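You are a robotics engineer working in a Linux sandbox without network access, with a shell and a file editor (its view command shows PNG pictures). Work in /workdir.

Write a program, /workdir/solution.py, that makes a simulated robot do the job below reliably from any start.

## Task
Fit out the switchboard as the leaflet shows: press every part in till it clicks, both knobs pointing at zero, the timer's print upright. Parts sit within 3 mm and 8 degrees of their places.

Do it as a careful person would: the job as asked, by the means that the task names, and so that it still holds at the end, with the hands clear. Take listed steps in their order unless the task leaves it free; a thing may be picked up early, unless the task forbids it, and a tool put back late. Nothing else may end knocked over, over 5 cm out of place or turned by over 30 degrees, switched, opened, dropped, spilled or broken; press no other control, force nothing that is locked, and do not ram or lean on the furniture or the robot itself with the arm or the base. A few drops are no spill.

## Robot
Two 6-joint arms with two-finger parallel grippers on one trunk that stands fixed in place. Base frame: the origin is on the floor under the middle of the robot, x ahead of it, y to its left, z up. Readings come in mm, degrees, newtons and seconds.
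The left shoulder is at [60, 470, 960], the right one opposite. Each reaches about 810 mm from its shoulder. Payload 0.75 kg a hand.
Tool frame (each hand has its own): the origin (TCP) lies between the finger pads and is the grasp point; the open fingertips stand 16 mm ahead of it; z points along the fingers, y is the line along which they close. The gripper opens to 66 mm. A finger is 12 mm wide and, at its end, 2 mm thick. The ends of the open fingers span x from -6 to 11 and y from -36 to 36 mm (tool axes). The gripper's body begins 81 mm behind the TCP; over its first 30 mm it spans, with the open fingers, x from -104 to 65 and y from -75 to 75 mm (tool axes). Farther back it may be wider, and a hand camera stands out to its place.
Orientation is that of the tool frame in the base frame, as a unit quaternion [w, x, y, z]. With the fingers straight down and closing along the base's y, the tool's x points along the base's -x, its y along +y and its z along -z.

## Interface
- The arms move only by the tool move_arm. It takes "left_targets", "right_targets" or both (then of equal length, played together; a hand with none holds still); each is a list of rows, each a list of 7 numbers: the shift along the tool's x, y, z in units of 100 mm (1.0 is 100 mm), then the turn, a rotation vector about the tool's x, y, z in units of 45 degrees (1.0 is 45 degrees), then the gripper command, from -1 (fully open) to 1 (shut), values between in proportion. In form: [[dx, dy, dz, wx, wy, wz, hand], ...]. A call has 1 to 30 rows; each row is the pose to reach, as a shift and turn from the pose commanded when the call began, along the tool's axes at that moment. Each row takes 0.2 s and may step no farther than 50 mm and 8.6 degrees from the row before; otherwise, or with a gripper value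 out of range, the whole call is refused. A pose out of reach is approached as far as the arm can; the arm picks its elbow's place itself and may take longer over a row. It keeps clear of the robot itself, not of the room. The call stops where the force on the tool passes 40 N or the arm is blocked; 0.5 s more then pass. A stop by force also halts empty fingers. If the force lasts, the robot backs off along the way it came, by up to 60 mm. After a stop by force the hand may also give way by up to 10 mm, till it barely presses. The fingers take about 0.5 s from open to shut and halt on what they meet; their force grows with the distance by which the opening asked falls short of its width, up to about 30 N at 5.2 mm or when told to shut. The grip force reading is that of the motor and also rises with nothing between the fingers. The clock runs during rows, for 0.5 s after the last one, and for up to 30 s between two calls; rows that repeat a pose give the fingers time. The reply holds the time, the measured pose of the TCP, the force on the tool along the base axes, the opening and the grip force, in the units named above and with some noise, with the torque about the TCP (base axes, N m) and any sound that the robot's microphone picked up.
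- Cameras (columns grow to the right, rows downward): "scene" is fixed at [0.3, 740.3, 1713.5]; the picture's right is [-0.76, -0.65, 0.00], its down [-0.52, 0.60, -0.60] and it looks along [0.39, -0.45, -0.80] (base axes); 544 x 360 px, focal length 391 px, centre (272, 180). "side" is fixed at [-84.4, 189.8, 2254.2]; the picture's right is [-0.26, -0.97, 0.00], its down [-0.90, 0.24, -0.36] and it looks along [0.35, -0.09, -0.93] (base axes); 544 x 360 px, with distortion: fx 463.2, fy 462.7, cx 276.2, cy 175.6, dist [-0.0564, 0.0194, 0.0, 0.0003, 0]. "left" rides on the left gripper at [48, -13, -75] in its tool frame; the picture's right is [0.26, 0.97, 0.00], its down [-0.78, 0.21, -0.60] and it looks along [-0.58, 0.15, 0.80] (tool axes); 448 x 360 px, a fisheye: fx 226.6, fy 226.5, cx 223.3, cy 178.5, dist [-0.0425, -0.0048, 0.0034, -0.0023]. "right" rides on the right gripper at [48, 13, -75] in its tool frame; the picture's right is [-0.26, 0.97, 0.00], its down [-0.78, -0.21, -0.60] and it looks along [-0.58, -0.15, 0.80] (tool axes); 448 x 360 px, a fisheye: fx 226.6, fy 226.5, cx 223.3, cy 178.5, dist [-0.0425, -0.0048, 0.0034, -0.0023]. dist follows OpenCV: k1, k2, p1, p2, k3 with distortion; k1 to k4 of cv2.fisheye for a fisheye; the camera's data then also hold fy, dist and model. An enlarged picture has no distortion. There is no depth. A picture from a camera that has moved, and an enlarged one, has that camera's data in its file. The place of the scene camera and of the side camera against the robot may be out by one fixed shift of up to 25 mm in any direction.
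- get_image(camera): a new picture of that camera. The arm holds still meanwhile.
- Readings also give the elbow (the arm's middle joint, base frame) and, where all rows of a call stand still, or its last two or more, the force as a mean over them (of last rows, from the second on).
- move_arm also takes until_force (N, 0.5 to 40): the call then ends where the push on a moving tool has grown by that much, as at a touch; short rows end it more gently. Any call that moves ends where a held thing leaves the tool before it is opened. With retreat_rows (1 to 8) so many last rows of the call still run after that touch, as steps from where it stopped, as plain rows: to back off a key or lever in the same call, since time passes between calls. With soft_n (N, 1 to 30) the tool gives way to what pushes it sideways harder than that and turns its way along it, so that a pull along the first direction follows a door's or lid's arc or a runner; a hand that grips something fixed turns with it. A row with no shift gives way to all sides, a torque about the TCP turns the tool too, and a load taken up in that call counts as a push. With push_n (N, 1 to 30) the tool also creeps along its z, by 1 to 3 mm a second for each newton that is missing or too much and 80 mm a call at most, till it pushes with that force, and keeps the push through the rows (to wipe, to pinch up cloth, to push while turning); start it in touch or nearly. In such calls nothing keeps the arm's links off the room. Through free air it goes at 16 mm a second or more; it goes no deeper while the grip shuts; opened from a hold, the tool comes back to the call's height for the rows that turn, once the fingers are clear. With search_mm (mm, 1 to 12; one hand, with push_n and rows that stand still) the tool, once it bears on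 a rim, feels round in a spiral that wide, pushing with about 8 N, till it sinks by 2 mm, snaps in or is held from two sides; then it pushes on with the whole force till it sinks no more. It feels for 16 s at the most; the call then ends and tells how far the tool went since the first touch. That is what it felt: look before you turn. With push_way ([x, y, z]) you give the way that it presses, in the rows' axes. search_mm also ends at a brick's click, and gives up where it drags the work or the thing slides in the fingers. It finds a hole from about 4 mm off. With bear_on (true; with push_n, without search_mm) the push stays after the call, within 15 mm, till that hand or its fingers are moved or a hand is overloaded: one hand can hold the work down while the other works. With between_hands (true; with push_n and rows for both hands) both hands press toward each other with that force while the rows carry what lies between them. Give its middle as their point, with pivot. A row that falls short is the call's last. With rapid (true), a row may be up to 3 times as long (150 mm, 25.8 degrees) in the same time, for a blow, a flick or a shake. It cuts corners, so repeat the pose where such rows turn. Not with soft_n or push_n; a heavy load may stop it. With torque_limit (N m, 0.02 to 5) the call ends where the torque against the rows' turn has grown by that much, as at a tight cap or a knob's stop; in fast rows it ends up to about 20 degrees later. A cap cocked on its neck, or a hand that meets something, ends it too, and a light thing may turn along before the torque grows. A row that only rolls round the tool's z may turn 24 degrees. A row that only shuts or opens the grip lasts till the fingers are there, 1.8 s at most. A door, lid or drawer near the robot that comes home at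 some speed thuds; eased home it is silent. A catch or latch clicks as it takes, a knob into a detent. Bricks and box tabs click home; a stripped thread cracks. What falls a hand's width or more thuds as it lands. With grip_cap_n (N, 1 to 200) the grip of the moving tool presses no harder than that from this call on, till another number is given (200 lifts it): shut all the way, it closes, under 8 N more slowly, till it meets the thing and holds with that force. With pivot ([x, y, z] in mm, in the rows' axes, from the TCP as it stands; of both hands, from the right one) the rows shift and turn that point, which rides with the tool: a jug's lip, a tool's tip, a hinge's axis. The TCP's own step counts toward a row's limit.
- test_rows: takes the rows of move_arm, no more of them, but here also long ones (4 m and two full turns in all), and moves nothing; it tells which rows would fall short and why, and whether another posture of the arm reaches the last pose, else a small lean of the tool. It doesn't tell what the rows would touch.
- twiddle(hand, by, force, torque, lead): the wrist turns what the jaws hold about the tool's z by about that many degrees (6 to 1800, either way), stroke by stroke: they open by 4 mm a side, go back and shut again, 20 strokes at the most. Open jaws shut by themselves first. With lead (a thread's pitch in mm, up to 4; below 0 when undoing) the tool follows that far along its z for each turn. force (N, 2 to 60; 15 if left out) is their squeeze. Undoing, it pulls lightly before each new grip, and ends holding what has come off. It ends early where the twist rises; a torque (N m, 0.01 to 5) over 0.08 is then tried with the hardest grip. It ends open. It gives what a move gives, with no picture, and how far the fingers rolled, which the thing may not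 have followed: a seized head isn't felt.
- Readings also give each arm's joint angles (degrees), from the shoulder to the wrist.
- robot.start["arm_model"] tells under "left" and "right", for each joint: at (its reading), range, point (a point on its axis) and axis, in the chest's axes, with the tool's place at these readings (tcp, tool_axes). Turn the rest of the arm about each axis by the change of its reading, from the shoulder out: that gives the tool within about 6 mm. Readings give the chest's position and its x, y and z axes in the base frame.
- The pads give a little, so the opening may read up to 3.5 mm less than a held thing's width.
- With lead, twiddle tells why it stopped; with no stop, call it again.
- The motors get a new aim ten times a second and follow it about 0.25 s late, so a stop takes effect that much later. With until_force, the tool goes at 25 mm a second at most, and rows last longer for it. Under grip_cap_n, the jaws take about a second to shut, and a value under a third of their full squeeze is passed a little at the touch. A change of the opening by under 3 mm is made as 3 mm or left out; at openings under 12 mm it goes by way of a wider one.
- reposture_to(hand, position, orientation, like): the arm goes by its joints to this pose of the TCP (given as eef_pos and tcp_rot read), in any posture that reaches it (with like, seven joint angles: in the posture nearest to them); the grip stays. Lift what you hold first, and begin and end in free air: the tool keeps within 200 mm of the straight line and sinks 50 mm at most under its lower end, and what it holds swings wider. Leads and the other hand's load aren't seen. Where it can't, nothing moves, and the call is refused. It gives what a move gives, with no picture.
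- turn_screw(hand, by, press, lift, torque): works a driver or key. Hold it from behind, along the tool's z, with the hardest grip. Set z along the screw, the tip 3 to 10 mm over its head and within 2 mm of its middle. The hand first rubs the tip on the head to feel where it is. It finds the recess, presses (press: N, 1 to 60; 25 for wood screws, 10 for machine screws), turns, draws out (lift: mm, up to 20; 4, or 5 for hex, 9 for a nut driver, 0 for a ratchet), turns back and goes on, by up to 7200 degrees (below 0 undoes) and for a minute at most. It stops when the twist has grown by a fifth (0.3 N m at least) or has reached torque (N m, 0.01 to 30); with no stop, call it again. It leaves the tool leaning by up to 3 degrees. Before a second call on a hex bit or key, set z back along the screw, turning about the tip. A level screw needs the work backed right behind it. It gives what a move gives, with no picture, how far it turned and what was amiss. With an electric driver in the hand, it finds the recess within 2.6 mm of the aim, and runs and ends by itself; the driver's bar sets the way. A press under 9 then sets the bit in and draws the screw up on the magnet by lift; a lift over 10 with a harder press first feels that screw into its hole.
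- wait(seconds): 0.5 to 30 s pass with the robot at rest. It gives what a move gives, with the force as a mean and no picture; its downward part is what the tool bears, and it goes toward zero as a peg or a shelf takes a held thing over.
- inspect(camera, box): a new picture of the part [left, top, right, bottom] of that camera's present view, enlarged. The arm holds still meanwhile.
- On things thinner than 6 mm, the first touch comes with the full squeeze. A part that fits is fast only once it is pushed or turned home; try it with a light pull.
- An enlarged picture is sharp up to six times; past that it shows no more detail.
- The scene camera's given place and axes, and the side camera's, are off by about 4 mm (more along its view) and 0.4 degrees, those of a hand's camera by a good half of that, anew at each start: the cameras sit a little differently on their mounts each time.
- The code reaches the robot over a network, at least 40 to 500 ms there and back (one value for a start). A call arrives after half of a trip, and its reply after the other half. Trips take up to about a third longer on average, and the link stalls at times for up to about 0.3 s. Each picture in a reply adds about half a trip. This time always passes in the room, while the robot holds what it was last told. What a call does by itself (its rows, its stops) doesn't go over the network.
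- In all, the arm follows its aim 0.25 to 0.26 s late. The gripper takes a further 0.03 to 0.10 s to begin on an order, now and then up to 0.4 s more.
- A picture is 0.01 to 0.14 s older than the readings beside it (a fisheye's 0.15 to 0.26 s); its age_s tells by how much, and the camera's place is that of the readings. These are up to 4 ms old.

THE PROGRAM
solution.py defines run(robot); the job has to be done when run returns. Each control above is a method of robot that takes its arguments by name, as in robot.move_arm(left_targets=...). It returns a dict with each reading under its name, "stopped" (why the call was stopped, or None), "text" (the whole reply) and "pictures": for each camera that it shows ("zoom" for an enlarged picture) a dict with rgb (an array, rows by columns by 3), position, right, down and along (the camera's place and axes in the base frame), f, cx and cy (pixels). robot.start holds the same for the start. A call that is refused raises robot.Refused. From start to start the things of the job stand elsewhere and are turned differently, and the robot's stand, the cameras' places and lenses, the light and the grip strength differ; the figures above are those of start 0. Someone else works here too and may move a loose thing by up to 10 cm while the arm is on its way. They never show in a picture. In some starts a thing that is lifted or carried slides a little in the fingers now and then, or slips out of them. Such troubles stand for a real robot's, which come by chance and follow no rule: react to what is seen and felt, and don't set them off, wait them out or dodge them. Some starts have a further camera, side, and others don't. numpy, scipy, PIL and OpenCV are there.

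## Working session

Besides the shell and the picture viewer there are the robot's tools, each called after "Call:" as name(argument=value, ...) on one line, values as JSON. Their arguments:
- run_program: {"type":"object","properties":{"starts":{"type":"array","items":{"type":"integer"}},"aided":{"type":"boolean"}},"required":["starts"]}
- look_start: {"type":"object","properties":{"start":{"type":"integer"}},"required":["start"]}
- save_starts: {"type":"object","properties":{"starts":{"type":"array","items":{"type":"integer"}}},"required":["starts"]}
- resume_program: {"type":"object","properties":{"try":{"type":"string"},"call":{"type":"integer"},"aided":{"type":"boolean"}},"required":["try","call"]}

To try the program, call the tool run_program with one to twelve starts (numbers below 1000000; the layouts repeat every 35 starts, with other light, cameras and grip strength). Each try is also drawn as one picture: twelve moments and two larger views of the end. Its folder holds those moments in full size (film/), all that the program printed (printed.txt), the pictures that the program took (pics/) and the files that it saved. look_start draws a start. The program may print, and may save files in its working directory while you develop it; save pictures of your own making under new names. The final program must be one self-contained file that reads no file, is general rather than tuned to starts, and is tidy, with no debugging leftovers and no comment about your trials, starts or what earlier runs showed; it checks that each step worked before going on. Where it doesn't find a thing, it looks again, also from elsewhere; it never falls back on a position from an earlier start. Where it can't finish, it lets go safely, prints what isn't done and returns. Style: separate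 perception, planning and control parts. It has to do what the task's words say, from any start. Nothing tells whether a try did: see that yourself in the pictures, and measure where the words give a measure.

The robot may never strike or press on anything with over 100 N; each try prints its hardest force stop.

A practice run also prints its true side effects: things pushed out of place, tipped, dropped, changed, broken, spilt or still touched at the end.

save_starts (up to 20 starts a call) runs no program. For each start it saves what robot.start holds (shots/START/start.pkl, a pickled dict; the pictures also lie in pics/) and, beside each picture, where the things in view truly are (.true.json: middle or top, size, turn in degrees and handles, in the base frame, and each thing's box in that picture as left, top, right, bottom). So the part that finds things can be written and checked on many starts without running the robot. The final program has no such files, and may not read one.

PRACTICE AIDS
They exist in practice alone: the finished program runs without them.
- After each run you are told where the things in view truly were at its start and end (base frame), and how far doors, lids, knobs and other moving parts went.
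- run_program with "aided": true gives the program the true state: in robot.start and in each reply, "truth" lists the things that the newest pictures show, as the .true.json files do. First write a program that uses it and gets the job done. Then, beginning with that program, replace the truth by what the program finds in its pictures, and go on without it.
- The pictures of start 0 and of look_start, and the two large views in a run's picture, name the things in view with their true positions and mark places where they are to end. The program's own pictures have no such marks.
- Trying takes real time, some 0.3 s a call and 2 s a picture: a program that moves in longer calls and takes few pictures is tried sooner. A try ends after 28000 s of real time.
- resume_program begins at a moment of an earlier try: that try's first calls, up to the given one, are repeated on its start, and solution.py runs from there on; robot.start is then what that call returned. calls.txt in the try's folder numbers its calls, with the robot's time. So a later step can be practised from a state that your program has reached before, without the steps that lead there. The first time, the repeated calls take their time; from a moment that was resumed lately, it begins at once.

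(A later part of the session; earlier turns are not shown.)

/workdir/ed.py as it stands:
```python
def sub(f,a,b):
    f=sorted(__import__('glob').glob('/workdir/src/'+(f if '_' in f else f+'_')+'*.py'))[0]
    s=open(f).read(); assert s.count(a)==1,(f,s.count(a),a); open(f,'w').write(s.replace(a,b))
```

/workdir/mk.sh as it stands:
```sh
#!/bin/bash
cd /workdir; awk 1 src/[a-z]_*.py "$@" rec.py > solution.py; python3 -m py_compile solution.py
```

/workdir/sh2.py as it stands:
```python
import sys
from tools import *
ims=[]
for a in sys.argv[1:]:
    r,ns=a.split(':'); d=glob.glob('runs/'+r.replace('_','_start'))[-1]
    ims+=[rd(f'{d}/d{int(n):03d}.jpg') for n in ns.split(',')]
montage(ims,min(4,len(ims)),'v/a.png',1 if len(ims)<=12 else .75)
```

Call:
run_program(starts=[1,13,15,19,22,23], aided=true)

```text
start 1: the program ran to its end; ended at 1538 s after 963 calls; force stops 0; side effects: none; picture: runs/032_start1/film.png
truly, at the start (base frame, mm): porcelain fuse middle [316.0, -2.0, 752.0], turned 71.0 degrees; porcelain fuse middle [284.0, 175.0, 752.0], turned -19.0 degrees; small fuse middle [342.0, 374.0, 750.0], turned -162.0 degrees; relay middle [381.0, -220.0, 751.0], turned 66.0 degrees; relay middle [302.0, -125.0, 751.0], turned 42.0 degrees; timer middle [423.0, -309.0, 762.0], turned -132.0 degrees; red lamp lens middle [386.0, 256.0, 750.0], turned 33.0 degrees; yellow lamp lens middle [461.0, 460.0, 750.0], turned -179.0 degrees; green lamp lens middle [633.0, 160.0, 750.0], turned 70.0 degrees; heat knob middle [640.0, -113.0, 750.0], turned -35.0 degrees; heat knob middle [665.0, -215.0, 750.0], turned 169.0 degrees
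truly, at the end (base frame, mm): porcelain fuse middle [510.0, 120.0, 802.0], turned -90.0 degrees; porcelain fuse middle [510.0, 180.0, 802.0], turned 90.0 degrees; small fuse middle [510.0, 60.0, 802.0], turned 91.0 degrees; relay middle [509.0, -45.0, 809.0], turned 90.0 degrees; relay middle [510.0, 5.0, 808.0], turned -90.0 degrees; timer middle [410.0, -80.0, 811.0], turned -90.0 degrees; red lamp lens middle [405.0, 180.0, 795.0], turned -28.0 degrees; yellow lamp lens middle [405.0, 132.0, 795.0], turned 31.0 degrees; green lamp lens middle [405.0, 84.0, 795.0], turned 129.0 degrees; heat knob middle [405.0, 33.0, 793.0], turned -90.0 degrees; heat knob middle [405.0, -23.0, 793.0], turned -90.0 degrees

start 13: the program ran to its end; ended at 1612 s after 990 calls; force stops 0; side effects: none; picture: runs/032_start13/film.png
truly, at the start (base frame, mm): porcelain fuse middle [560.0, 199.0, 752.0], turned 149.0 degrees; porcelain fuse middle [429.0, 117.0, 752.0], turned -158.0 degrees; small fuse middle [282.0, -108.0, 750.0], turned 180.0 degrees; relay middle [480.0, -491.0, 751.0], turned 149.0 degrees; relay middle [313.0, -426.0, 751.0], turned -7.0 degrees; timer middle [388.0, -393.0, 762.0], turned 23.0 degrees; red lamp lens middle [608.0, -84.0, 750.0], turned 84.0 degrees; yellow lamp lens middle [335.0, 172.0, 750.0], turned 146.0 degrees; green lamp lens middle [522.0, 108.0, 750.0], turned -81.0 degrees; heat knob middle [600.0, -252.0, 750.0], turned 153.0 degrees; heat knob middle [614.0, -352.0, 750.0], turned -46.0 degrees; switchboard leaflet middle [754.0, -194.0, 873.0], turned -90.0 degrees
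truly, at the end (base frame, mm): porcelain fuse middle [510.0, -80.0, 803.0], turned -91.0 degrees; porcelain fuse middle [510.0, -20.0, 802.0], turned 90.0 degrees; small fuse middle [510.0, -140.0, 802.0], turned -90.0 degrees; relay middle [510.0, -194.0, 808.0], turned -89.0 degrees; relay middle [510.0, -244.0, 808.0], turned -90.0 degrees; timer middle [410.0, -280.0, 811.0], turned -90.0 degrees; red lamp lens middle [405.0, -20.0, 795.0], turned -97.0 degrees; yellow lamp lens middle [405.0, -68.0, 795.0], turned -126.0 degrees; green lamp lens middle [405.0, -116.0, 795.0], turned -69.0 degrees; heat knob middle [405.0, -223.0, 793.0], turned -91.0 degrees; heat knob middle [405.0, -167.0, 793.0], turned -90.0 degrees

start 15: the program ran to its end; ended at 1625 s after 887 calls; force stops 0; side effects: none; picture: runs/032_start15/film.png
truly, at the start (base frame, mm): porcelain fuse middle [553.0, 146.0, 752.0], turned 102.0 degrees; porcelain fuse middle [645.0, 52.0, 752.0], turned -2.0 degrees; small fuse middle [440.0, 77.0, 750.0], turned -177.0 degrees; relay middle [351.0, -241.0, 751.0], turned -84.0 degrees; relay middle [506.0, -435.0, 751.0], turned 63.0 degrees; timer middle [420.0, -541.0, 762.0], turned 18.0 degrees; red lamp lens middle [594.0, 241.0, 750.0], turned -146.0 degrees; yellow lamp lens middle [330.0, -78.0, 750.0], turned -106.0 degrees; green lamp lens middle [343.0, 91.0, 750.0], turned -145.0 degrees; heat knob middle [607.0, -403.0, 750.0], turned -143.0 degrees; heat knob middle [676.0, -403.0, 750.0], turned -60.0 degrees
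truly, at the end (base frame, mm): porcelain fuse middle [560.0, -20.0, 802.0], turned 90.0 degrees; porcelain fuse middle [560.0, -80.0, 802.0], turned -90.0 degrees; small fuse middle [560.0, -140.0, 802.0], turned -90.0 degrees; relay middle [560.0, -245.0, 808.0], turned 90.0 degrees; relay middle [560.0, -194.0, 808.0], turned -90.0 degrees; timer middle [460.0, -280.0, 811.0], turned -90.0 degrees; red lamp lens middle [455.0, -20.0, 795.0], turned 152.0 degrees; yellow lamp lens middle [455.0, -68.0, 795.0], turned -136.0 degrees; green lamp lens middle [455.0, -116.0, 795.0], turned 125.0 degrees; heat knob middle [455.0, -167.0, 793.0], turned -90.0 degrees; heat knob middle [455.0, -223.0, 793.0], turned -90.0 degrees
truly, parts that move: light switch rocker turns from -7 (shut) to 7 (open) degrees: 7 at the start, 7 to 7 on the way, 7 at the end

start 19: the program ran to its end; ended at 1794 s after 1005 calls; force stops 0; side effects: none; picture: runs/032_start19/film.png
truly, at the start (base frame, mm): porcelain fuse middle [425.0, 380.0, 752.0], turned -65.0 degrees; porcelain fuse middle [568.0, 287.0, 752.0], turned -109.0 degrees; small fuse middle [593.0, 363.0, 750.0], turned -131.0 degrees; relay middle [394.0, -336.0, 751.0], turned 44.0 degrees; relay middle [368.0, -151.0, 751.0], turned 73.0 degrees; timer middle [314.0, -277.0, 762.0], turned 174.0 degrees; red lamp lens middle [303.0, 177.0, 750.0], turned -63.0 degrees; yellow lamp lens middle [396.0, 311.0, 750.0], turned 8.0 degrees; green lamp lens middle [519.0, 401.0, 750.0], turned -8.0 degrees; heat knob middle [613.0, -81.0, 750.0], turned 117.0 degrees; heat knob middle [479.0, -237.0, 750.0], turned 10.0 degrees; switchboard leaflet middle [771.0, -36.0, 873.0],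 turned -91.0 degrees
truly, at the end (base frame, mm): porcelain fuse middle [510.0, 120.0, 802.0], turned 90.0 degrees; porcelain fuse middle [510.0, 180.0, 802.0], turned 91.0 degrees; small fuse middle [510.0, 60.0, 802.0], turned 90.0 degrees; relay middle [510.0, 5.0, 808.0], turned -89.0 degrees; relay middle [510.0, -44.0, 808.0], turned -90.0 degrees; timer middle [410.0, -80.0, 811.0], turned -90.0 degrees; red lamp lens middle [405.0, 180.0, 795.0], turned 12.0 degrees; yellow lamp lens middle [405.0, 132.0, 795.0], turned -4.0 degrees; green lamp lens middle [405.0, 84.0, 795.0], turned 111.0 degrees; heat knob middle [405.0, 33.0, 793.0], turned -89.0 degrees; heat knob middle [405.0, -23.0, 793.0], turned -90.0 degrees
truly, parts that move: light switch rocker turns from -7 (shut) to 7 (open) degrees: 7 at the start, 7 to 7 on the way, 7 at the end

start 22: the program ran to its end; ended at 1017 s after 655 calls; force stops 0; side effects: none; picture: runs/032_start22/film.png
truly, at the start (base frame, mm): porcelain fuse middle [447.0, 159.0, 753.0], turned 67.0 degrees; porcelain fuse middle [308.0, -89.0, 752.0], turned 65.0 degrees; small fuse middle [558.0, 166.0, 750.0], turned 54.0 degrees; relay middle [459.0, -459.0, 751.0], turned 115.0 degrees; relay middle [370.0, -291.0, 751.0], turned 90.0 degrees; timer middle [327.0, -396.0, 762.0], turned 85.0 degrees; red lamp lens middle [550.0, 352.0, 750.0], turned -154.0 degrees; yellow lamp lens middle [317.0, 316.0, 750.0], turned 132.0 degrees; green lamp lens middle [461.0, 305.0, 750.0], turned 133.0 degrees; heat knob middle [640.0, -289.0, 750.0], turned 87.0 degrees; heat knob middle [574.0, -372.0, 750.0], turned -130.0 degrees
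truly, at the end (base frame, mm): porcelain fuse middle [510.0, 80.0, 802.0], turned 90.0 degrees; porcelain fuse middle [510.0, 20.0, 802.0], turned -90.0 degrees; small fuse middle [510.0, -39.0, 802.0], turned 90.0 degrees; relay middle [510.0, -144.0, 808.0], turned -89.0 degrees; relay middle [510.0, -94.0, 808.0], turned -89.0 degrees; timer middle [410.0, -180.0, 811.0], turned -90.0 degrees; red lamp lens middle [405.0, 80.0, 795.0], turned 162.0 degrees; yellow lamp lens middle [405.0, 32.0, 795.0], turned -108.0 degrees; green lamp lens middle [405.0, -16.0, 795.0], turned -33.0 degrees; heat knob middle [405.0, -123.0, 793.0], turned -90.0 degrees; heat knob middle [405.0, -67.0, 793.0], turned -90.0 degrees

start 23: the program ran to its end; ended at 1647 s after 992 calls; force stops 0; side effects: none; picture: runs/032_start23/film.png
truly, at the start (base frame, mm): porcelain fuse middle [342.0, 241.0, 752.0], turned -144.0 degrees; porcelain fuse middle [600.0, 387.0, 752.0], turned -34.0 degrees; small fuse middle [456.0, 367.0, 750.0], turned 179.0 degrees; relay middle [608.0, -233.0, 751.0], turned 146.0 degrees; relay middle [356.0, -86.0, 751.0], turned 10.0 degrees; timer middle [453.0, -163.0, 762.0], turned 77.0 degrees; red lamp lens middle [402.0, 319.0, 750.0], turned 36.0 degrees; yellow lamp lens middle [627.0, 522.0, 750.0], turned 78.0 degrees; green lamp lens middle [658.0, 260.0, 750.0], turned 171.0 degrees; heat knob middle [630.0, -165.0, 750.0], turned -127.0 degrees; heat knob middle [600.0, -324.0, 750.0], turned -64.0 degrees
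truly, at the end (base frame, mm): porcelain fuse middle [560.0, 170.0, 802.0], turned 90.0 degrees; porcelain fuse middle [560.0, 230.0, 802.0], turned 90.0 degrees; small fuse middle [560.0, 110.0, 802.0], turned 90.0 degrees; relay middle [560.0, 56.0, 808.0], turned -90.0 degrees; relay middle [560.0, 5.0, 808.0], turned 91.0 degrees; timer middle [460.0, -30.0, 811.0], turned -89.0 degrees; red lamp lens middle [455.0, 230.0, 795.0], turned 142.0 degrees; yellow lamp lens middle [455.0, 182.0, 795.0], turned 78.0 degrees; green lamp lens middle [455.0, 134.0, 795.0], turned -80.0 degrees; heat knob middle [455.0, 83.0, 793.0], turned -89.0 degrees; heat knob middle [455.0, 27.0, 793.0], turned -89.0 degrees
```

```bash
cd /workdir && for s in 1 13 15 19 22 23; do echo "--- $s"; grep -E "DROP|TROUBLE|stray|peaks|Not done|^calls|rough|drag" runs/032_start$s/out.txt | cut -c1-150; done
```

```text
--- 1
DROP porcelain fuse c185
  TROUBLE the part isn't held as it should be c188
== porcelain fuse right stops 1 rough   cost 8.9 width 46 z [0.  0.8 0.5] t=387
DROP relay c466
  TROUBLE the part isn't held as it should be c469
   peaks [5.2 2.4 2. ]
  stray relay 0.33 err [2.1 1.7 0.1] tilt 89/91
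== relay right stops 1 rough  doubtful cost 10.1 width 44 z [ 0.5 -0.9  0. ] t=860
DROP relay c561
  TROUBLE the part isn't held as it should be c564
== relay left stops 1 rough   cost 5.0 width 36 z [ 0.8  0.5 -0. ] t=1095
calls 963 robot time 1538.0 real 1090 cpu 181
--- 13
== red lens right stops 1 rough   cost 1.7 width 22 z [ 0.5 -0.  -0.9] t=173
DROP small fuse c245
  TROUBLE the part isn't held as it should be c248
== small fuse right stops 1 rough   cost 6.9 width 28 z [-0.   0.6  0.8] t=484
DROP timer c584
  TROUBLE the part isn't held as it should be c587
   peaks [5.7 3.1 2.9 2.7 2.1]
  stray timer 0.56 err [ 3.9 -4.   0.3] tilt 90/90
== timer right stops 1 rough  doubtful cost 4.6 width 45 z [ 0.8  0.  -0.7] t=1063
DROP knob c835
  TROUBLE the part isn't held as it should be c838
   peaks [5.  4.8 2.9 2.5 2.3 2.3]
  stray knob 0.64 err [ 4.8 -4.2 -0.7] tilt 0/0
== knob right stops 1 rough  doubtful cost 2.0 width 28 z [ 0.  0. -1.] t=1454
calls 990 robot time 1612.2 real 1135 cpu 176
--- 15
== porcelain fuse left stops 1 rough   cost 11.2 width 58 z [0.3 0.8 0.6] t=205
DROP porcelain fuse c190
  TROUBLE the part isn't held as it should be c193
   peaks [4.4 2.3]
  stray porcelain fuse 0.24 err [-3.7 -0.4 -0.4] tilt 101/101
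== porcelain fuse right stops 1 rough  doubtful cost 8.3 width 58 z [ 0.  -0.8 -0.6] t=557
DROP relay c485
  TROUBLE the part isn't held as it should be c488
DROP relay c549
  TROUBLE the part isn't held as it should be c552
   peaks [4.8 2.3]
  stray relay 0.45 err [-3.9 -0.5  0.5] tilt 19/21
== relay right stops 1 rough  doubtful cost 3.6 width 29 z [ 0.  -0.3 -1. ] t=1152
calls 887 robot time 1624.8 real 1070 cpu 142
--- 19
== knob right stops 1 rough   cost 1.8 width 25 z [-0.5  0.1 -0.9] t=173
DROP porcelain fuse c127
  TROUBLE the part isn't held as it should be c130
== porcelain fuse left stops 1 rough   cost 4.5 width 12 z [0.5 0.9 0.2] t=436
  TROUBLE the part isn't where it was c425
== timer right stops 1 rough  doubtful cost 3.3 width 45 z [ 0.  0. -1.] t=840
DROP timer c515
  TROUBLE the part isn't held as it should be c518
   peaks [3.3 3.3 2.3 2.2 2.1]
DROP yellow lens c750
  TROUBLE the part isn't held as it should be c753
   peaks [4.8 4.5 3.3 3.3]
  stray yellow lens 0.58 err [-0.1  6.2 -0.3] tilt 87/90
== yellow lens left stops 1 rough  doubtful cost 1.4 width 19 z [ 0. -1. -0.] t=1469
calls 1005 robot time 1793.9 real 1285 cpu 218
--- 22
  TROUBLE the hand doesn't get to the part c195
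DROP relay c287
  TROUBLE the part isn't held as it should be c290
== relay right stops 1 rough   cost 4.6 width 36 z [0.4 0.9 0. ] t=631
calls 655 robot time 1017.5 real 774 cpu 146
--- 23
  TROUBLE the fingers didn't shut on the part c261
DROP relay c402
  TROUBLE the part isn't held as it should be c405
== relay right stops 1 rough   cost 12.4 width 29 z [0.2 0.7 0.7] t=740
DROP relay c469
  TROUBLE the part isn't held as it should be c472
  TROUBLE the part lies wrongly in the fingers c718
DROP knob c752
  TROUBLE the part isn't held as it should be c755
   peaks [5.3 5.2 2.9 2.1 2.1]
  stray knob 0.56 err [ 3.4 -3.6 -0.2] tilt 89/90
== knob left stops 1 rough  doubtful cost 6.1 width 19 z [ 0.3 -1.  -0. ] t=1335
== knob left stops 1 rough   cost 3.8 width 19 z [ 0.7 -0.7  0. ] t=1456
calls 992 robot time 1647.2 real 1187 cpu 204
```

```bash
cd /workdir && grep -A14 "DROP timer" runs/032_start19/out.txt | cut -c1-170; grep -B8 -A3 "TROUBLE the hand" runs/032_start22/out.txt | cut -c1-170; echo; grep -B7 -A3 "didn't shut" runs/032_start23/out.txt | cut -c1-170; echo; grep -B42 -A3 "lies wrongly" runs/032_start23/out.txt | cut -c1-170
```

```text
DROP timer c515
[85 c518]    held 0.0 0.01 [-2.1 -0.  -0.1 -0.   0.7  0. ]
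  TROUBLE the part isn't held as it should be c518
[86 c521]  study knob right [ 364.3 -207.2  750. ] 0.74 err [3.2 5.5 0. ] tilt 1/0 True
[87 c523]  study timer right [ 384.8 -102.4  767.9] 0.00 err [ 91.5 110.8   6.2] tilt 0/90 False
[88 c541]  study timer right [ 295.  -202.7  762.5] 0.29 err [-15.3  10.2  -2.4] tilt 89/90 False
[89 c544]  study timer left [806.3 176.3 762.5] 0.22 err [512.3 372.9   6.5] tilt 0/90 False
[90 c547]  study timer left [443.3 238.2 762.5] 0.10 err [158.6 416.6   3.5] tilt 89/90 False
[91 c550]  study timer right [ 446.7 -138.4  762.5] 0.07 err [159.8  99.8  -0.1] tilt 89/90 False
[92 c553]  study timer left [865.1 355.6 762.5] 0.01 err [613.4 561.4   5.2] tilt 0/90 False
   peaks [3.3 3.3 2.3 2.2 2.1]
   fits [0.  0.  0.  0.1 0.  0.  0.  0.  0.  0.  0.  0.  0.  0.  0.1 0.1 0.  0.1 0.  0. ]
   fits [ 0.  0.  0.  0.  0.  0.  0.  0.  0.  0.  0.  0.  0.  0.  0.  0.  0.  0.  0. -0.]
   fits [ 0.  0.  0.  0.  0.  0.  0.  0.  0.  0.  0.  0.  0.  0. -0.  0.  0. -0.  0.  0.]
[93 c602]  study timer right [ 292.  -209.2  762.5] 0.33 err [-10.5   2.8   1.1] tilt 92/90 False
    push 12 [0.3 0.1 1.4] [-5.4 -5.  12.4]
== small fuse left stops 1    cost 10.0 width 44 z [-0.  1. -0.] t=306
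[32 c182]    see 0.67 [ 0.  -0.4  0.4] 8.6 err [ 3.3 -3.5 -0.8] tilt 98/90
== small fuse left stops 1    cost 10.1 width 44 z [-0.   1.   0.3] t=326
[33 c184]    see 0.67 [-0.4  0.2 -2.2] 9.0 err [ 3.  -3.3 -0.3] tilt 89/90
== small fuse left stops 1    cost 10.3 width 44 z [-0.  1. -0.] t=336
[34 c186]    see 0.69 [-0.1 -0.9  0. ] 0.5 err [ 2.9 -4.2  0.2] tilt 89/90
    at pick [ 4.3 -3.2  7.7] [-9.9  5.8  1.3]
  TROUBLE the hand doesn't get to the part c195
[35 c198]  study small fuse left [560.9 161.8 750.1] 0.78 err [ 3.  -2.7 -0.3] tilt 90/90 True
== small fuse left stops 1    cost 11.3 width 44 z [-0.  1. -0.] t=362
[36 c200]    see 0.78 [-0.8  1.7 -0.4] 1.1 err [ 2.2 -1.  -0.2] tilt 89/90

    put [ 0.9  0.5 -1.7] [-8.  -4.1  6.2]
    put [ 1.4  1.  -1.7] [-5.2 -2.5  7.4]
    put [ 1.8  1.6 -1.6] [-6.9 -3.8 11.3]
== relay left stops 0    cost 3.9 width 29 z [ 0.  -0.6 -0.8] t=428
[42 c248]    see 0.83 [-1.1 -9.4  0.4] 1.3 err [11.  47.8  9.5] tilt 0/91
    at pick [-1.3  1.7 -0.6] [  7.1 -15.   -5.8]
    width 0.0 29
  TROUBLE the fingers didn't shut on the part c261
[43 c265]  study relay right [357.3 -87.7 751.5] 0.77 err [ 2.  -0.8  0.2] tilt 90/91 True
[44 c267]  study relay right [ 352.  -170.2  762.1] 0.21 err [-6.9 19.9  1. ] tilt 89/91 True
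[45 c269]  study timer right [ 453.5 -165.9  763. ] 0.91 err [ 0.9 -3.6  0.1] tilt 89/90 False

    board 0.52 [-0.2  0.1  0.2 -0.  -0.3  0. ]
    over [-1.8  0.   2.9]
    down [-0.5  1.  -2.9] [ 1.6 -1.8  5.2]
    trial 5/0 [ 0.5  0.9 -3.2] [-2.8  3.3  7.4]
    trial 5/0 [ 0.6  0.8 -3.3] [-3.9  4.4  8.8]
    trial 4/3 [ 0.7  0.8 -8.4] [-3.8  3.   1.2]
[108 c656]    held 21.8 0.79 [0. 0. 0. 0. 0. 0.]
    stands [0.4 0.7 1.8 0.2 0.2 0.2]
    push 12 [ 1.  -0.5  0.6] [ 2.8 -1.5 16.8]
    push 16 [ 1.3 -0.4  0.5] [ 1.6 -0.9 21. ]
      heard snap
    push 20 [ 0.9  0.2 -0.3] [-0.9  1.4 21.9]
== green lens left stops 0    cost 4.4 width 23 z [ 0.1 -0.6 -0.8] t=1091
[109 c664]    see 0.84 [-1.7 -0.2 -0.3] 0.7 err [ 5.6 -5.8 -0.6] tilt 0/0
    at pick [ 0.1 -0.1 -1.1] [-10.8   1.8   3.2]
    width 21.8 23
[110 c674]    held 21.8 0.78 [-0.3 -0.4  0.9 -0.   0.1 -0. ]
[111 c676]    held 21.8 0.84 [0. 0. 0. 0. 0. 0.]
[112 c679]    held 21.8 0.59 [ 0.2 -0.7 -0.9  0.   0.   0. ]
[113 c683]    held 21.8 0.63 [ 0.  -0.  -0.5  0.   0.   0. ]
    board 0.40 [-0.6 -0.4  0.4 -0.2  0.  -0.2]
    over [-1.2 -0.2  2.9]
    down [-0.9 -0.4 -2.6] [-1.5  1.5  3.6]
    trial 5/0 [-0.2  0.2 -3.7] [ 0.9 -2.8  5.6]
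    trial 5/0 [-0.1  0.2 -7.7] [-1.2  2.7  3.3]
[114 c692]    held 21.8 0.63 [ 0.  -0.   0.  -0.7 -0.2 -0. ]
    stands [ 0.2  0.5  2.  -0.5 -0.1 -0.3]
    push 12 [ 0.6 -0.1  0.1] [-3.6  4.8 15.4]
    push 16 [ 0.7 -0.2  0.1] [-2.8  2.8 20.1]
      heard snap
    push 20 [ 1.3 -0.1 -0.7] [-0.5  0.4 23.2]
== knob right stops 0    cost 1.7 width 28 z [ 0.4  0.4 -0.8] t=1141
[115 c701]    see 0.75 [-0.5 -0.5 -1. ] 0.3 err [-1.8 -6.3 -1. ] tilt 0/0
    at pick [-0.5 -0.4  1.2] [-7.9 -0.9  3.8]
    width 26.2 27.5
[116 c709]    held 26.2 0.51 [ 0.1 -0.   0.  -0.4 -0.3 -0.7]
[117 c711]    held 26.2 0.70 [-0.1 -0.1 -2.9 -2.7  2.6 -0.2]
    off plan 4.1 3.9
[118 c713]    held 26.2 0.67 [ 0.2  0.3 -2.7 -2.1  2.1  1.4]
    off plan 7.1 6.7
[119 c717]    held 26.2 0.67 [ 0.1  0.1  0.1  0.5 -0.5 -1.8]
    off plan 7.0 6.2
  TROUBLE the part lies wrongly in the fingers c718
    put [-0.4 -0.5 -1.2] [-8.  -1.   4.6]
    put [ 0.2 -0.2 -1. ] [-10.3  -1.2   6.2]
[120 c733]  study knob right [ 598.3 -330.4  749.8] 0.81 err [-1.3 -6.7 -0.2] tilt 0/0 True
```

```bash
cd /workdir && grep -A26 "DROP timer" runs/032_start19/out.txt | tail -13 | cut -c1-170; python3 sh2.py 032_19:88,93,94,95,96,97
```

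```text
[93 c602]  study timer right [ 292.  -209.2  762.5] 0.33 err [-10.5   2.8   1.1] tilt 92/90 False
[94 c605]  study timer right [ 822.1 -236.3  762.5] 0.22 err [531.2 -14.2  -0.3] tilt 89/90 False
[95 c608]  study timer left [443.4 242.9 762.5] 0.10 err [168.2 415.9   3.8] tilt 89/90 False
[96 c611]  study timer right [ 446.7 -143.1  762.5] 0.07 err [153.4  97.   -0.6] tilt 89/90 False
[97 c614]  study timer left [562.9 256.1 762.5] 0.07 err [264.7 416.9  -1.4] tilt 89/90 False
[98 c616]  study timer left [865.2 365.2 762.5] 0.01 err [617.4 574.7  -0.5] tilt 90/90 False
[99 c618]  study timer left [866.  273.4 762.5] 0.00 err [615.8 479.2   5. ] tilt 0/90 False
[100 c621]  study timer left [864.5 437.7 762.5] 0.00 err [613.4 639.    5.6] tilt 0/90 False
[101 c624]  study timer left [866.3 237.2 762.5] 0.01 err [619.4 441.5  -0. ] tilt 90/90 False
[102 c637]  study timer right [ 292.4 -203.3  762.5] 0.37 err [2.4 5.9 1.9] tilt 89/90 False
[103 c639]  study timer right [ 292.4 -203.3  762.5] 0.71 err [2.5 6.  0.6] tilt 89/90 False
[104 c641]  study timer right [ 293.5 -199.   762.3] 0.79 err [ 3.2  4.5 -0.1] tilt 89/90 True
== timer right stops 1    cost 8.5 width 56 z [-0.7  0.8 -0. ] t=1210
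```

View /workdir/v/a.png

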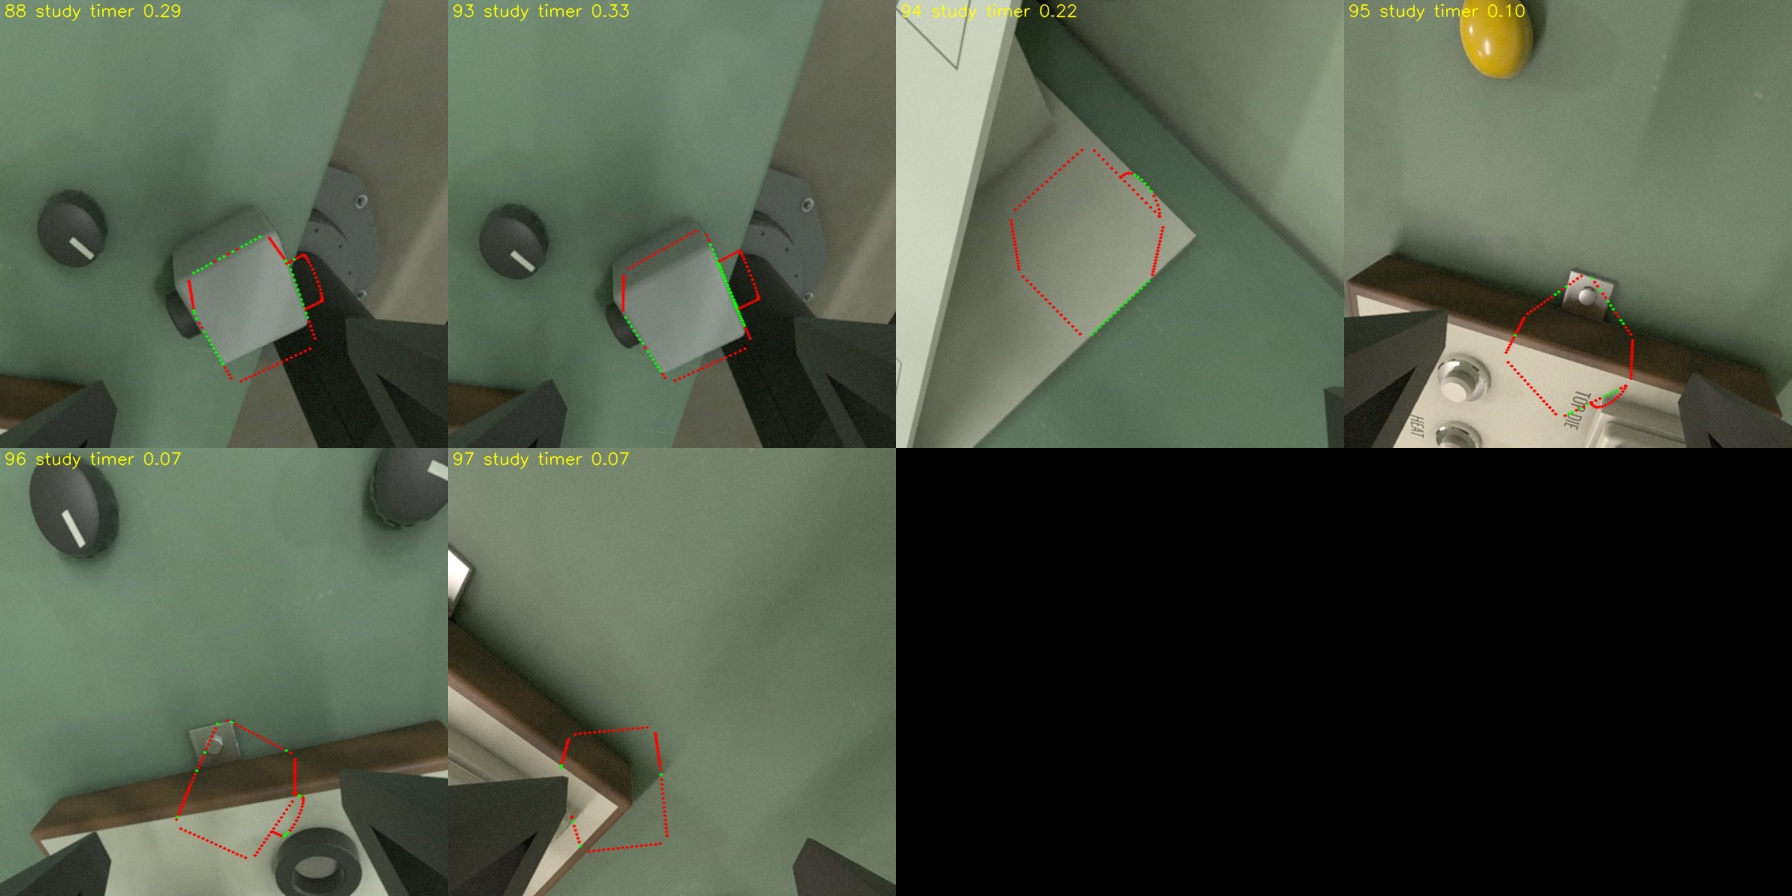

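```bash
cd /workdir && python3 - <<'E'
from ed import sub
sub('i','(1.0 if quality < 0.35 else 0.4)','(1.0 if quality < 0.27 else 0.4)')
sub('j','if quality > 0.22:','if quality > 0.17:')
E
./mk.sh && echo ok
```

```text
ok
```

Call:
run_program(starts=[41,52,59,60,61,63,64,65,66,68,69,105], aided=true)

```text
start 41: the program ran to its end; ended at 997 s after 590 calls; force stops 0; side effects: none; picture: runs/033_start41/film.png
truly, at the start (base frame, mm): porcelain fuse middle [486.0, 209.0, 752.0], turned 49.0 degrees; porcelain fuse middle [446.0, 309.0, 752.0], turned -119.0 degrees; small fuse middle [322.0, 283.0, 750.0], turned 58.0 degrees; relay middle [609.0, -455.0, 751.0], turned 0.0 degrees; relay middle [454.0, -319.0, 751.0], turned 87.0 degrees; timer middle [324.0, -313.0, 762.0], turned 53.0 degrees; red lamp lens middle [417.0, 233.0, 750.0], turned -155.0 degrees; yellow lamp lens middle [703.0, 133.0, 750.0], turned 166.0 degrees; green lamp lens middle [585.0, 355.0, 750.0], turned 51.0 degrees; heat knob middle [547.0, -285.0, 750.0], turned 179.0 degrees; heat knob middle [436.0, -405.0, 750.0], turned -107.0 degrees; switchboard leaflet middle [718.0, -139.0, 873.0], turned -80.0 degrees
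truly, at the end (base frame, mm): porcelain fuse middle [510.0, 20.0, 802.0], turned 90.0 degrees; porcelain fuse middle [510.0, 80.0, 802.0], turned 90.0 degrees; small fuse middle [510.0, -40.0, 802.0], turned 90.0 degrees; relay middle [510.0, -145.0, 808.0], turned -90.0 degrees; relay middle [510.0, -95.0, 808.0], turned -90.0 degrees; timer middle [410.0, -180.0, 811.0], turned -90.0 degrees; red lamp lens middle [405.0, 80.0, 795.0], turned -65.0 degrees; yellow lamp lens middle [405.0, 32.0, 795.0], turned -163.0 degrees; green lamp lens middle [405.0, -16.0, 795.0], turned -44.0 degrees; heat knob middle [405.0, -123.0, 793.0], turned -89.0 degrees; heat knob middle [405.0, -67.0, 793.0], turned -90.0 degrees
truly, parts that move: light switch rocker turns from -7 (shut) to 7 (open) degrees: 7 at the start, 7 to 7 on the way, 7 at the end

start 52: the program ran to its end; ended at 821 s after 568 calls; force stops 0; side effects: none; picture: runs/033_start52/film.png
truly, at the start (base frame, mm): porcelain fuse middle [341.0, 231.0, 752.0], turned 89.0 degrees; porcelain fuse middle [456.0, 205.0, 752.0], turned 142.0 degrees; small fuse middle [383.0, 340.0, 750.0], turned 161.0 degrees; relay middle [628.0, -242.0, 751.0], turned -22.0 degrees; relay middle [566.0, -248.0, 751.0], turned 154.0 degrees; timer middle [346.0, -276.0, 762.0], turned -141.0 degrees; red lamp lens middle [502.0, 280.0, 750.0], turned 87.0 degrees; yellow lamp lens middle [538.0, 334.0, 750.0], turned 167.0 degrees; green lamp lens middle [321.0, 175.0, 750.0], turned 68.0 degrees; heat knob middle [523.0, -325.0, 750.0], turned 136.0 degrees; heat knob middle [508.0, -413.0, 750.0], turned 51.0 degrees
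truly, at the end (base frame, mm): porcelain fuse middle [510.0, 80.0, 802.0], turned 91.0 degrees; porcelain fuse middle [510.0, 20.0, 802.0], turned 90.0 degrees; small fuse middle [510.0, -40.0, 802.0], turned 90.0 degrees; relay middle [510.0, -95.0, 808.0], turned -89.0 degrees; relay middle [510.0, -144.0, 808.0], turned -89.0 degrees; timer middle [410.0, -180.0, 811.0], turned -90.0 degrees; red lamp lens middle [405.0, 80.0, 795.0], turned -78.0 degrees; yellow lamp lens middle [405.0, 32.0, 795.0], turned 106.0 degrees; green lamp lens middle [405.0, -16.0, 795.0], turned -37.0 degrees; heat knob middle [405.0, -123.0, 793.0], turned -89.0 degrees; heat knob middle [405.0, -67.0, 793.0], turned -89.0 degrees

start 59: the program ran to its end; ended at 1030 s after 632 calls; force stops 0; side effects: none; picture: runs/033_start59/film.png
truly, at the start (base frame, mm): porcelain fuse middle [378.0, 276.0, 752.0], turned 170.0 degrees; porcelain fuse middle [356.0, 446.0, 752.0], turned 171.0 degrees; small fuse middle [291.0, 135.0, 750.0], turned 151.0 degrees; relay middle [418.0, -348.0, 751.0], turned 179.0 degrees; relay middle [284.0, -265.0, 751.0], turned 71.0 degrees; timer middle [437.0, -278.0, 762.0], turned 178.0 degrees; red lamp lens middle [541.0, 338.0, 750.0], turned 166.0 degrees; yellow lamp lens middle [523.0, 258.0, 750.0], turned -24.0 degrees; green lamp lens middle [386.0, 349.0, 750.0], turned -86.0 degrees; heat knob middle [532.0, -203.0, 750.0], turned 13.0 degrees; heat knob middle [561.0, -345.0, 750.0], turned -110.0 degrees; switchboard leaflet middle [761.0, -40.0, 873.0], turned -93.0 degrees
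truly, at the end (base frame, mm): porcelain fuse middle [510.0, 180.0, 802.0], turned 90.0 degrees; porcelain fuse middle [510.0, 120.0, 802.0], turned 90.0 degrees; small fuse middle [510.0, 60.0, 802.0], turned 90.0 degrees; relay middle [510.0, -45.0, 808.0], turned -89.0 degrees; relay middle [510.0, 5.0, 808.0], turned -90.0 degrees; timer middle [410.0, -80.0, 811.0], turned -90.0 degrees; red lamp lens middle [405.0, 180.0, 795.0], turned 136.0 degrees; yellow lamp lens middle [405.0, 132.0, 795.0], turned 164.0 degrees; green lamp lens middle [405.0, 84.0, 795.0], turned -12.0 degrees; heat knob middle [405.0, -23.0, 793.0], turned -90.0 degrees; heat knob middle [405.0, 33.0, 793.0], turned -90.0 degrees

start 60: the program ran to its end; ended at 1043 s after 554 calls; force stops 0; side effects: none; picture: runs/033_start60/film.png
truly, at the start (base frame, mm): porcelain fuse middle [593.0, 223.0, 752.0], turned 134.0 degrees; porcelain fuse middle [436.0, 408.0, 752.0], turned 88.0 degrees; small fuse middle [507.0, 299.0, 750.0], turned -48.0 degrees; relay middle [272.0, 73.0, 751.0], turned 42.0 degrees; relay middle [428.0, -179.0, 751.0], turned -29.0 degrees; timer middle [377.0, -333.0, 762.0], turned -37.0 degrees; red lamp lens middle [582.0, 301.0, 750.0], turned 42.0 degrees; yellow lamp lens middle [282.0, 191.0, 750.0], turned 87.0 degrees; green lamp lens middle [680.0, 335.0, 750.0], turned 113.0 degrees; heat knob middle [531.0, -187.0, 750.0], turned 14.0 degrees; heat knob middle [500.0, -253.0, 750.0], turned -151.0 degrees
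truly, at the end (base frame, mm): porcelain fuse middle [510.0, 121.0, 803.0], turned 90.0 degrees; porcelain fuse middle [510.0, 180.0, 802.0], turned 91.0 degrees; small fuse middle [510.0, 61.0, 802.0], turned 90.0 degrees; relay middle [510.0, -45.0, 808.0], turned -89.0 degrees; relay middle [510.0, 6.0, 809.0], turned -89.0 degrees; timer middle [410.0, -80.0, 811.0], turned -90.0 degrees; red lamp lens middle [405.0, 180.0, 795.0], turned -4.0 degrees; yellow lamp lens middle [405.0, 132.0, 795.0], turned -45.0 degrees; green lamp lens middle [405.0, 84.0, 795.0], turned 143.0 degrees; heat knob middle [405.0, -23.0, 793.0], turned -90.0 degrees; heat knob middle [405.0, 33.0, 793.0], turned -90.0 degrees

start 61: the program ran to its end; ended at 1108 s after 707 calls; force stops 0; side effects: none; picture: runs/033_start61/film.png
truly, at the start (base frame, mm): porcelain fuse middle [433.0, 325.0, 752.0], turned 57.0 degrees; porcelain fuse middle [313.0, 197.0, 752.0], turned -130.0 degrees; small fuse middle [588.0, 337.0, 750.0], turned 170.0 degrees; relay middle [627.0, -41.0, 751.0], turned -99.0 degrees; relay middle [436.0, -349.0, 751.0], turned 131.0 degrees; timer middle [359.0, -260.0, 762.0], turned -93.0 degrees; red lamp lens middle [381.0, 257.0, 750.0], turned -115.0 degrees; yellow lamp lens middle [607.0, 203.0, 750.0], turned -125.0 degrees; green lamp lens middle [393.0, 391.0, 750.0], turned 107.0 degrees; heat knob middle [418.0, -178.0, 750.0], turned 148.0 degrees; heat knob middle [479.0, -253.0, 750.0], turned -138.0 degrees
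truly, at the end (base frame, mm): porcelain fuse middle [510.0, 180.0, 802.0], turned 90.0 degrees; porcelain fuse middle [510.0, 121.0, 802.0], turned 90.0 degrees; small fuse middle [510.0, 60.0, 802.0], turned -90.0 degrees; relay middle [510.0, 5.0, 808.0], turned -90.0 degrees; relay middle [510.0, -45.0, 808.0], turned -90.0 degrees; timer middle [410.0, -80.0, 811.0], turned -90.0 degrees; red lamp lens middle [405.0, 180.0, 795.0], turned 19.0 degrees; yellow lamp lens middle [405.0, 132.0, 795.0], turned 127.0 degrees; green lamp lens middle [405.0, 84.0, 795.0], turned -163.0 degrees; heat knob middle [405.0, -23.0, 793.0], turned -90.0 degrees; heat knob middle [405.0, 33.0, 793.0], turned -91.0 degrees

start 63: the program ran to its end; ended at 4849 s after 1910 calls; force stops 0; side effects: none; picture: runs/033_start63/film.png
truly, at the start (base frame, mm): porcelain fuse middle [377.0, 416.0, 752.0], turned -136.0 degrees; porcelain fuse middle [559.0, 490.0, 752.0], turned -93.0 degrees; small fuse middle [468.0, 365.0, 750.0], turned 4.0 degrees; relay middle [448.0, -133.0, 751.0], turned -74.0 degrees; relay middle [585.0, -165.0, 751.0], turned 96.0 degrees; timer middle [326.0, -123.0, 762.0], turned -151.0 degrees; red lamp lens middle [601.0, 218.0, 750.0], turned 128.0 degrees; yellow lamp lens middle [534.0, 410.0, 750.0], turned -150.0 degrees; green lamp lens middle [593.0, 340.0, 750.0], turned 2.0 degrees; heat knob middle [518.0, -101.0, 750.0], turned 122.0 degrees; heat knob middle [499.0, -232.0, 750.0], turned 10.0 degrees
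truly, at the end (base frame, mm): porcelain fuse middle [510.0, 281.0, 802.0], turned 91.0 degrees; porcelain fuse middle [510.0, 220.0, 802.0], turned 90.0 degrees; small fuse middle [510.0, 160.0, 802.0], turned 90.0 degrees; relay middle [329.0, -196.0, 751.0], turned -35.0 degrees; relay middle [432.0, -168.0, 751.0], turned -55.0 degrees; timer middle [324.0, -261.0, 762.0], turned -74.0 degrees; red lamp lens middle [405.0, 280.0, 795.0], turned -154.0 degrees; yellow lamp lens middle [405.0, 232.0, 795.0], turned 151.0 degrees; green lamp lens middle [405.0, 184.0, 795.0], turned -161.0 degrees; heat knob middle [405.0, 77.0, 793.0], turned -90.0 degrees; heat knob middle [405.0, 133.0, 793.0], turned -90.0 degrees

start 64: the program ran to its end; ended at 1000 s after 637 calls; force stops 0; side effects: none; picture: runs/033_start64/film.png
truly, at the start (base frame, mm): porcelain fuse middle [298.0, -25.0, 752.0], turned 159.0 degrees; porcelain fuse middle [535.0, 343.0, 752.0], turned 51.0 degrees; small fuse middle [330.0, 198.0, 750.0], turned 73.0 degrees; relay middle [514.0, -323.0, 751.0], turned 4.0 degrees; relay middle [296.0, -113.0, 751.0], turned -137.0 degrees; timer middle [427.0, -445.0, 762.0], turned 54.0 degrees; red lamp lens middle [383.0, 274.0, 750.0], turned 46.0 degrees; yellow lamp lens middle [630.0, 316.0, 750.0], turned -165.0 degrees; green lamp lens middle [305.0, 289.0, 750.0], turned 168.0 degrees; heat knob middle [695.0, -250.0, 750.0], turned -81.0 degrees; heat knob middle [528.0, -271.0, 750.0], turned -162.0 degrees; switchboard leaflet middle [701.0, 59.0, 873.0], turned -86.0 degrees
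truly, at the end (base frame, mm): porcelain fuse middle [510.0, 21.0, 802.0], turned 90.0 degrees; porcelain fuse middle [510.0, 81.0, 803.0], turned 90.0 degrees; small fuse middle [510.0, -39.0, 802.0], turned 90.0 degrees; relay middle [510.0, -93.0, 809.0], turned -89.0 degrees; relay middle [510.0, -144.0, 808.0], turned -89.0 degrees; timer middle [410.0, -180.0, 811.0], turned -90.0 degrees; red lamp lens middle [405.0, 80.0, 795.0], turned 151.0 degrees; yellow lamp lens middle [405.0, 32.0, 795.0], turned -106.0 degrees; green lamp lens middle [405.0, -16.0, 795.0], turned 61.0 degrees; heat knob middle [405.0, -123.0, 793.0], turned -90.0 degrees; heat knob middle [405.0, -67.0, 793.0], turned -89.0 degrees

start 65: the program ran to its end; ended at 987 s after 616 calls; force stops 0; side effects: none; picture: runs/033_start65/film.png
truly, at the start (base frame, mm): porcelain fuse middle [320.0, -15.0, 752.0], turned -8.0 degrees; porcelain fuse middle [566.0, 176.0, 752.0], turned 107.0 degrees; small fuse middle [289.0, 198.0, 750.0], turned -48.0 degrees; relay middle [454.0, -379.0, 751.0], turned 62.0 degrees; relay middle [547.0, -371.0, 751.0], turned -113.0 degrees; timer middle [318.0, -446.0, 762.0], turned -22.0 degrees; red lamp lens middle [301.0, 50.0, 750.0], turned -11.0 degrees; yellow lamp lens middle [310.0, 287.0, 750.0], turned 49.0 degrees; green lamp lens middle [363.0, 141.0, 750.0], turned 55.0 degrees; heat knob middle [594.0, -296.0, 750.0], turned -173.0 degrees; heat knob middle [739.0, -406.0, 750.0], turned 166.0 degrees
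truly, at the end (base frame, mm): porcelain fuse middle [510.0, -29.0, 802.0], turned 90.0 degrees; porcelain fuse middle [510.0, 31.0, 803.0], turned 90.0 degrees; small fuse middle [510.0, -90.0, 802.0], turned -90.0 degrees; relay middle [510.0, -194.0, 808.0], turned -90.0 degrees; relay middle [510.0, -144.0, 808.0], turned -90.0 degrees; timer middle [410.0, -230.0, 811.0], turned -90.0 degrees; red lamp lens middle [405.0, 30.0, 795.0], turned 124.0 degrees; yellow lamp lens middle [405.0, -18.0, 795.0], turned -132.0 degrees; green lamp lens middle [405.0, -66.0, 795.0], turned 144.0 degrees; heat knob middle [405.0, -117.0, 793.0], turned -90.0 degrees; heat knob middle [405.0, -173.0, 793.0], turned -90.0 degrees

start 66: the program ran to its end; ended at 1034 s after 580 calls; force stops 0; side effects: none; picture: runs/033_start66/film.png
truly, at the start (base frame, mm): porcelain fuse middle [412.0, 239.0, 752.0], turned 103.0 degrees; porcelain fuse middle [572.0, 249.0, 752.0], turned 102.0 degrees; small fuse middle [370.0, 317.0, 750.0], turned 57.0 degrees; relay middle [288.0, -78.0, 751.0], turned 165.0 degrees; relay middle [527.0, -320.0, 751.0], turned 88.0 degrees; timer middle [362.0, -298.0, 762.0], turned -35.0 degrees; red lamp lens middle [475.0, 233.0, 750.0], turned -157.0 degrees; yellow lamp lens middle [293.0, 288.0, 750.0], turned -117.0 degrees; green lamp lens middle [475.0, 166.0, 750.0], turned 78.0 degrees; heat knob middle [599.0, -203.0, 750.0], turned -156.0 degrees; heat knob middle [707.0, -318.0, 750.0], turned -133.0 degrees; switchboard leaflet middle [737.0, -39.0, 873.0], turned -92.0 degrees
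truly, at the end (base frame, mm): porcelain fuse middle [510.0, 20.0, 802.0], turned 91.0 degrees; porcelain fuse middle [510.0, 80.0, 802.0], turned 90.0 degrees; small fuse middle [510.0, -40.0, 802.0], turned 90.0 degrees; relay middle [510.0, -145.0, 808.0], turned -89.0 degrees; relay middle [510.0, -95.0, 808.0], turned -89.0 degrees; timer middle [410.0, -180.0, 811.0], turned -90.0 degrees; red lamp lens middle [405.0, 80.0, 795.0], turned 71.0 degrees; yellow lamp lens middle [405.0, 32.0, 795.0], turned 94.0 degrees; green lamp lens middle [405.0, -16.0, 795.0], turned 167.0 degrees; heat knob middle [405.0, -67.0, 793.0], turned -91.0 degrees; heat knob middle [405.0, -123.0, 793.0], turned -90.0 degrees

start 68: the program ran to its end; ended at 1461 s after 741 calls; force stops 0; side effects: none; picture: runs/033_start68/film.png
truly, at the start (base frame, mm): porcelain fuse middle [346.0, 242.0, 752.0], turned 29.0 degrees; porcelain fuse middle [585.0, 130.0, 752.0], turned -136.0 degrees; small fuse middle [561.0, 228.0, 750.0], turned 12.0 degrees; relay middle [706.0, -449.0, 751.0], turned 99.0 degrees; relay middle [320.0, -428.0, 751.0], turned 27.0 degrees; timer middle [519.0, -453.0, 762.0], turned -150.0 degrees; red lamp lens middle [508.0, 202.0, 750.0], turned 94.0 degrees; yellow lamp lens middle [298.0, 135.0, 750.0], turned -145.0 degrees; green lamp lens middle [600.0, -269.0, 750.0], turned 83.0 degrees; heat knob middle [608.0, -345.0, 750.0], turned -130.0 degrees; heat knob middle [744.0, -353.0, 750.0], turned 98.0 degrees
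truly, at the end (base frame, mm): porcelain fuse middle [510.0, -20.0, 802.0], turned 90.0 degrees; porcelain fuse middle [510.0, -80.0, 802.0], turned -90.0 degrees; small fuse middle [510.0, -140.0, 802.0], turned -90.0 degrees; relay middle [510.0, -243.0, 809.0], turned -90.0 degrees; relay middle [510.0, -195.0, 808.0], turned -90.0 degrees; timer middle [410.0, -280.0, 811.0], turned -90.0 degrees; red lamp lens middle [405.0, -20.0, 795.0], turned 5.0 degrees; yellow lamp lens middle [405.0, -68.0, 795.0], turned -41.0 degrees; green lamp lens middle [405.0, -116.0, 795.0], turned -138.0 degrees; heat knob middle [405.0, -167.0, 793.0], turned -90.0 degrees; heat knob middle [405.0, -223.0, 793.0], turned -90.0 degrees

start 69: the program ran to its end; ended at 975 s after 643 calls; force stops 0; side effects: none; picture: runs/033_start69/film.png
truly, at the start (base frame, mm): porcelain fuse middle [355.0, -8.0, 752.0], turned 168.0 degrees; porcelain fuse middle [732.0, 293.0, 752.0], turned -2.0 degrees; small fuse middle [660.0, 328.0, 750.0], turned -110.0 degrees; relay middle [529.0, -413.0, 751.0], turned 11.0 degrees; relay middle [551.0, -322.0, 751.0], turned 133.0 degrees; timer middle [366.0, -316.0, 762.0], turned 26.0 degrees; red lamp lens middle [472.0, 410.0, 750.0], turned -169.0 degrees; yellow lamp lens middle [349.0, 261.0, 750.0], turned 19.0 degrees; green lamp lens middle [572.0, 366.0, 750.0], turned -4.0 degrees; heat knob middle [449.0, -232.0, 750.0], turned 23.0 degrees; heat knob middle [612.0, -378.0, 750.0], turned 90.0 degrees
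truly, at the end (base frame, mm): porcelain fuse middle [560.0, 130.0, 802.0], turned 90.0 degrees; porcelain fuse middle [560.0, 70.0, 802.0], turned 90.0 degrees; small fuse middle [560.0, 10.0, 802.0], turned 90.0 degrees; relay middle [560.0, -95.0, 808.0], turned -90.0 degrees; relay middle [560.0, -45.0, 808.0], turned -90.0 degrees; timer middle [460.0, -130.0, 811.0], turned -90.0 degrees; red lamp lens middle [455.0, 130.0, 795.0], turned 55.0 degrees; yellow lamp lens middle [455.0, 82.0, 795.0], turned 123.0 degrees; green lamp lens middle [455.0, 34.0, 795.0], turned -53.0 degrees; heat knob middle [455.0, -17.0, 793.0], turned -90.0 degrees; heat knob middle [455.0, -73.0, 793.0], turned -90.0 degrees

start 105: the program ran to its end; ended at 927 s after 583 calls; force stops 0; side effects: none; picture: runs/033_start105/film.png
truly, at the start (base frame, mm): porcelain fuse middle [412.0, 271.0, 752.0], turned 6.0 degrees; porcelain fuse middle [373.0, 173.0, 752.0], turned -12.0 degrees; small fuse middle [510.0, 240.0, 750.0], turned -21.0 degrees; relay middle [353.0, -15.0, 751.0], turned -115.0 degrees; relay middle [662.0, -404.0, 751.0], turned -76.0 degrees; timer middle [374.0, -298.0, 762.0], turned 88.0 degrees; red lamp lens middle [602.0, 345.0, 750.0], turned -178.0 degrees; yellow lamp lens middle [546.0, 162.0, 750.0], turned -118.0 degrees; green lamp lens middle [712.0, 228.0, 750.0], turned -171.0 degrees; heat knob middle [518.0, -278.0, 750.0], turned 77.0 degrees; heat knob middle [577.0, -296.0, 750.0], turned 0.0 degrees; switchboard leaflet middle [738.0, -131.0, 873.0], turned -94.0 degrees
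truly, at the end (base frame, mm): porcelain fuse middle [560.0, 80.0, 802.0], turned 91.0 degrees; porcelain fuse middle [560.0, 20.0, 803.0], turned 90.0 degrees; small fuse middle [560.0, -40.0, 802.0], turned -90.0 degrees; relay middle [560.0, -95.0, 808.0], turned -90.0 degrees; relay middle [560.0, -145.0, 808.0], turned -90.0 degrees; timer middle [460.0, -180.0, 811.0], turned -89.0 degrees; red lamp lens middle [455.0, 80.0, 795.0], turned 138.0 degrees; yellow lamp lens middle [455.0, 32.0, 795.0], turned -131.0 degrees; green lamp lens middle [455.0, -16.0, 795.0], turned -156.0 degrees; heat knob middle [455.0, -67.0, 793.0], turned -90.0 degrees; heat knob middle [455.0, -123.0, 793.0], turned -90.0 degrees
```

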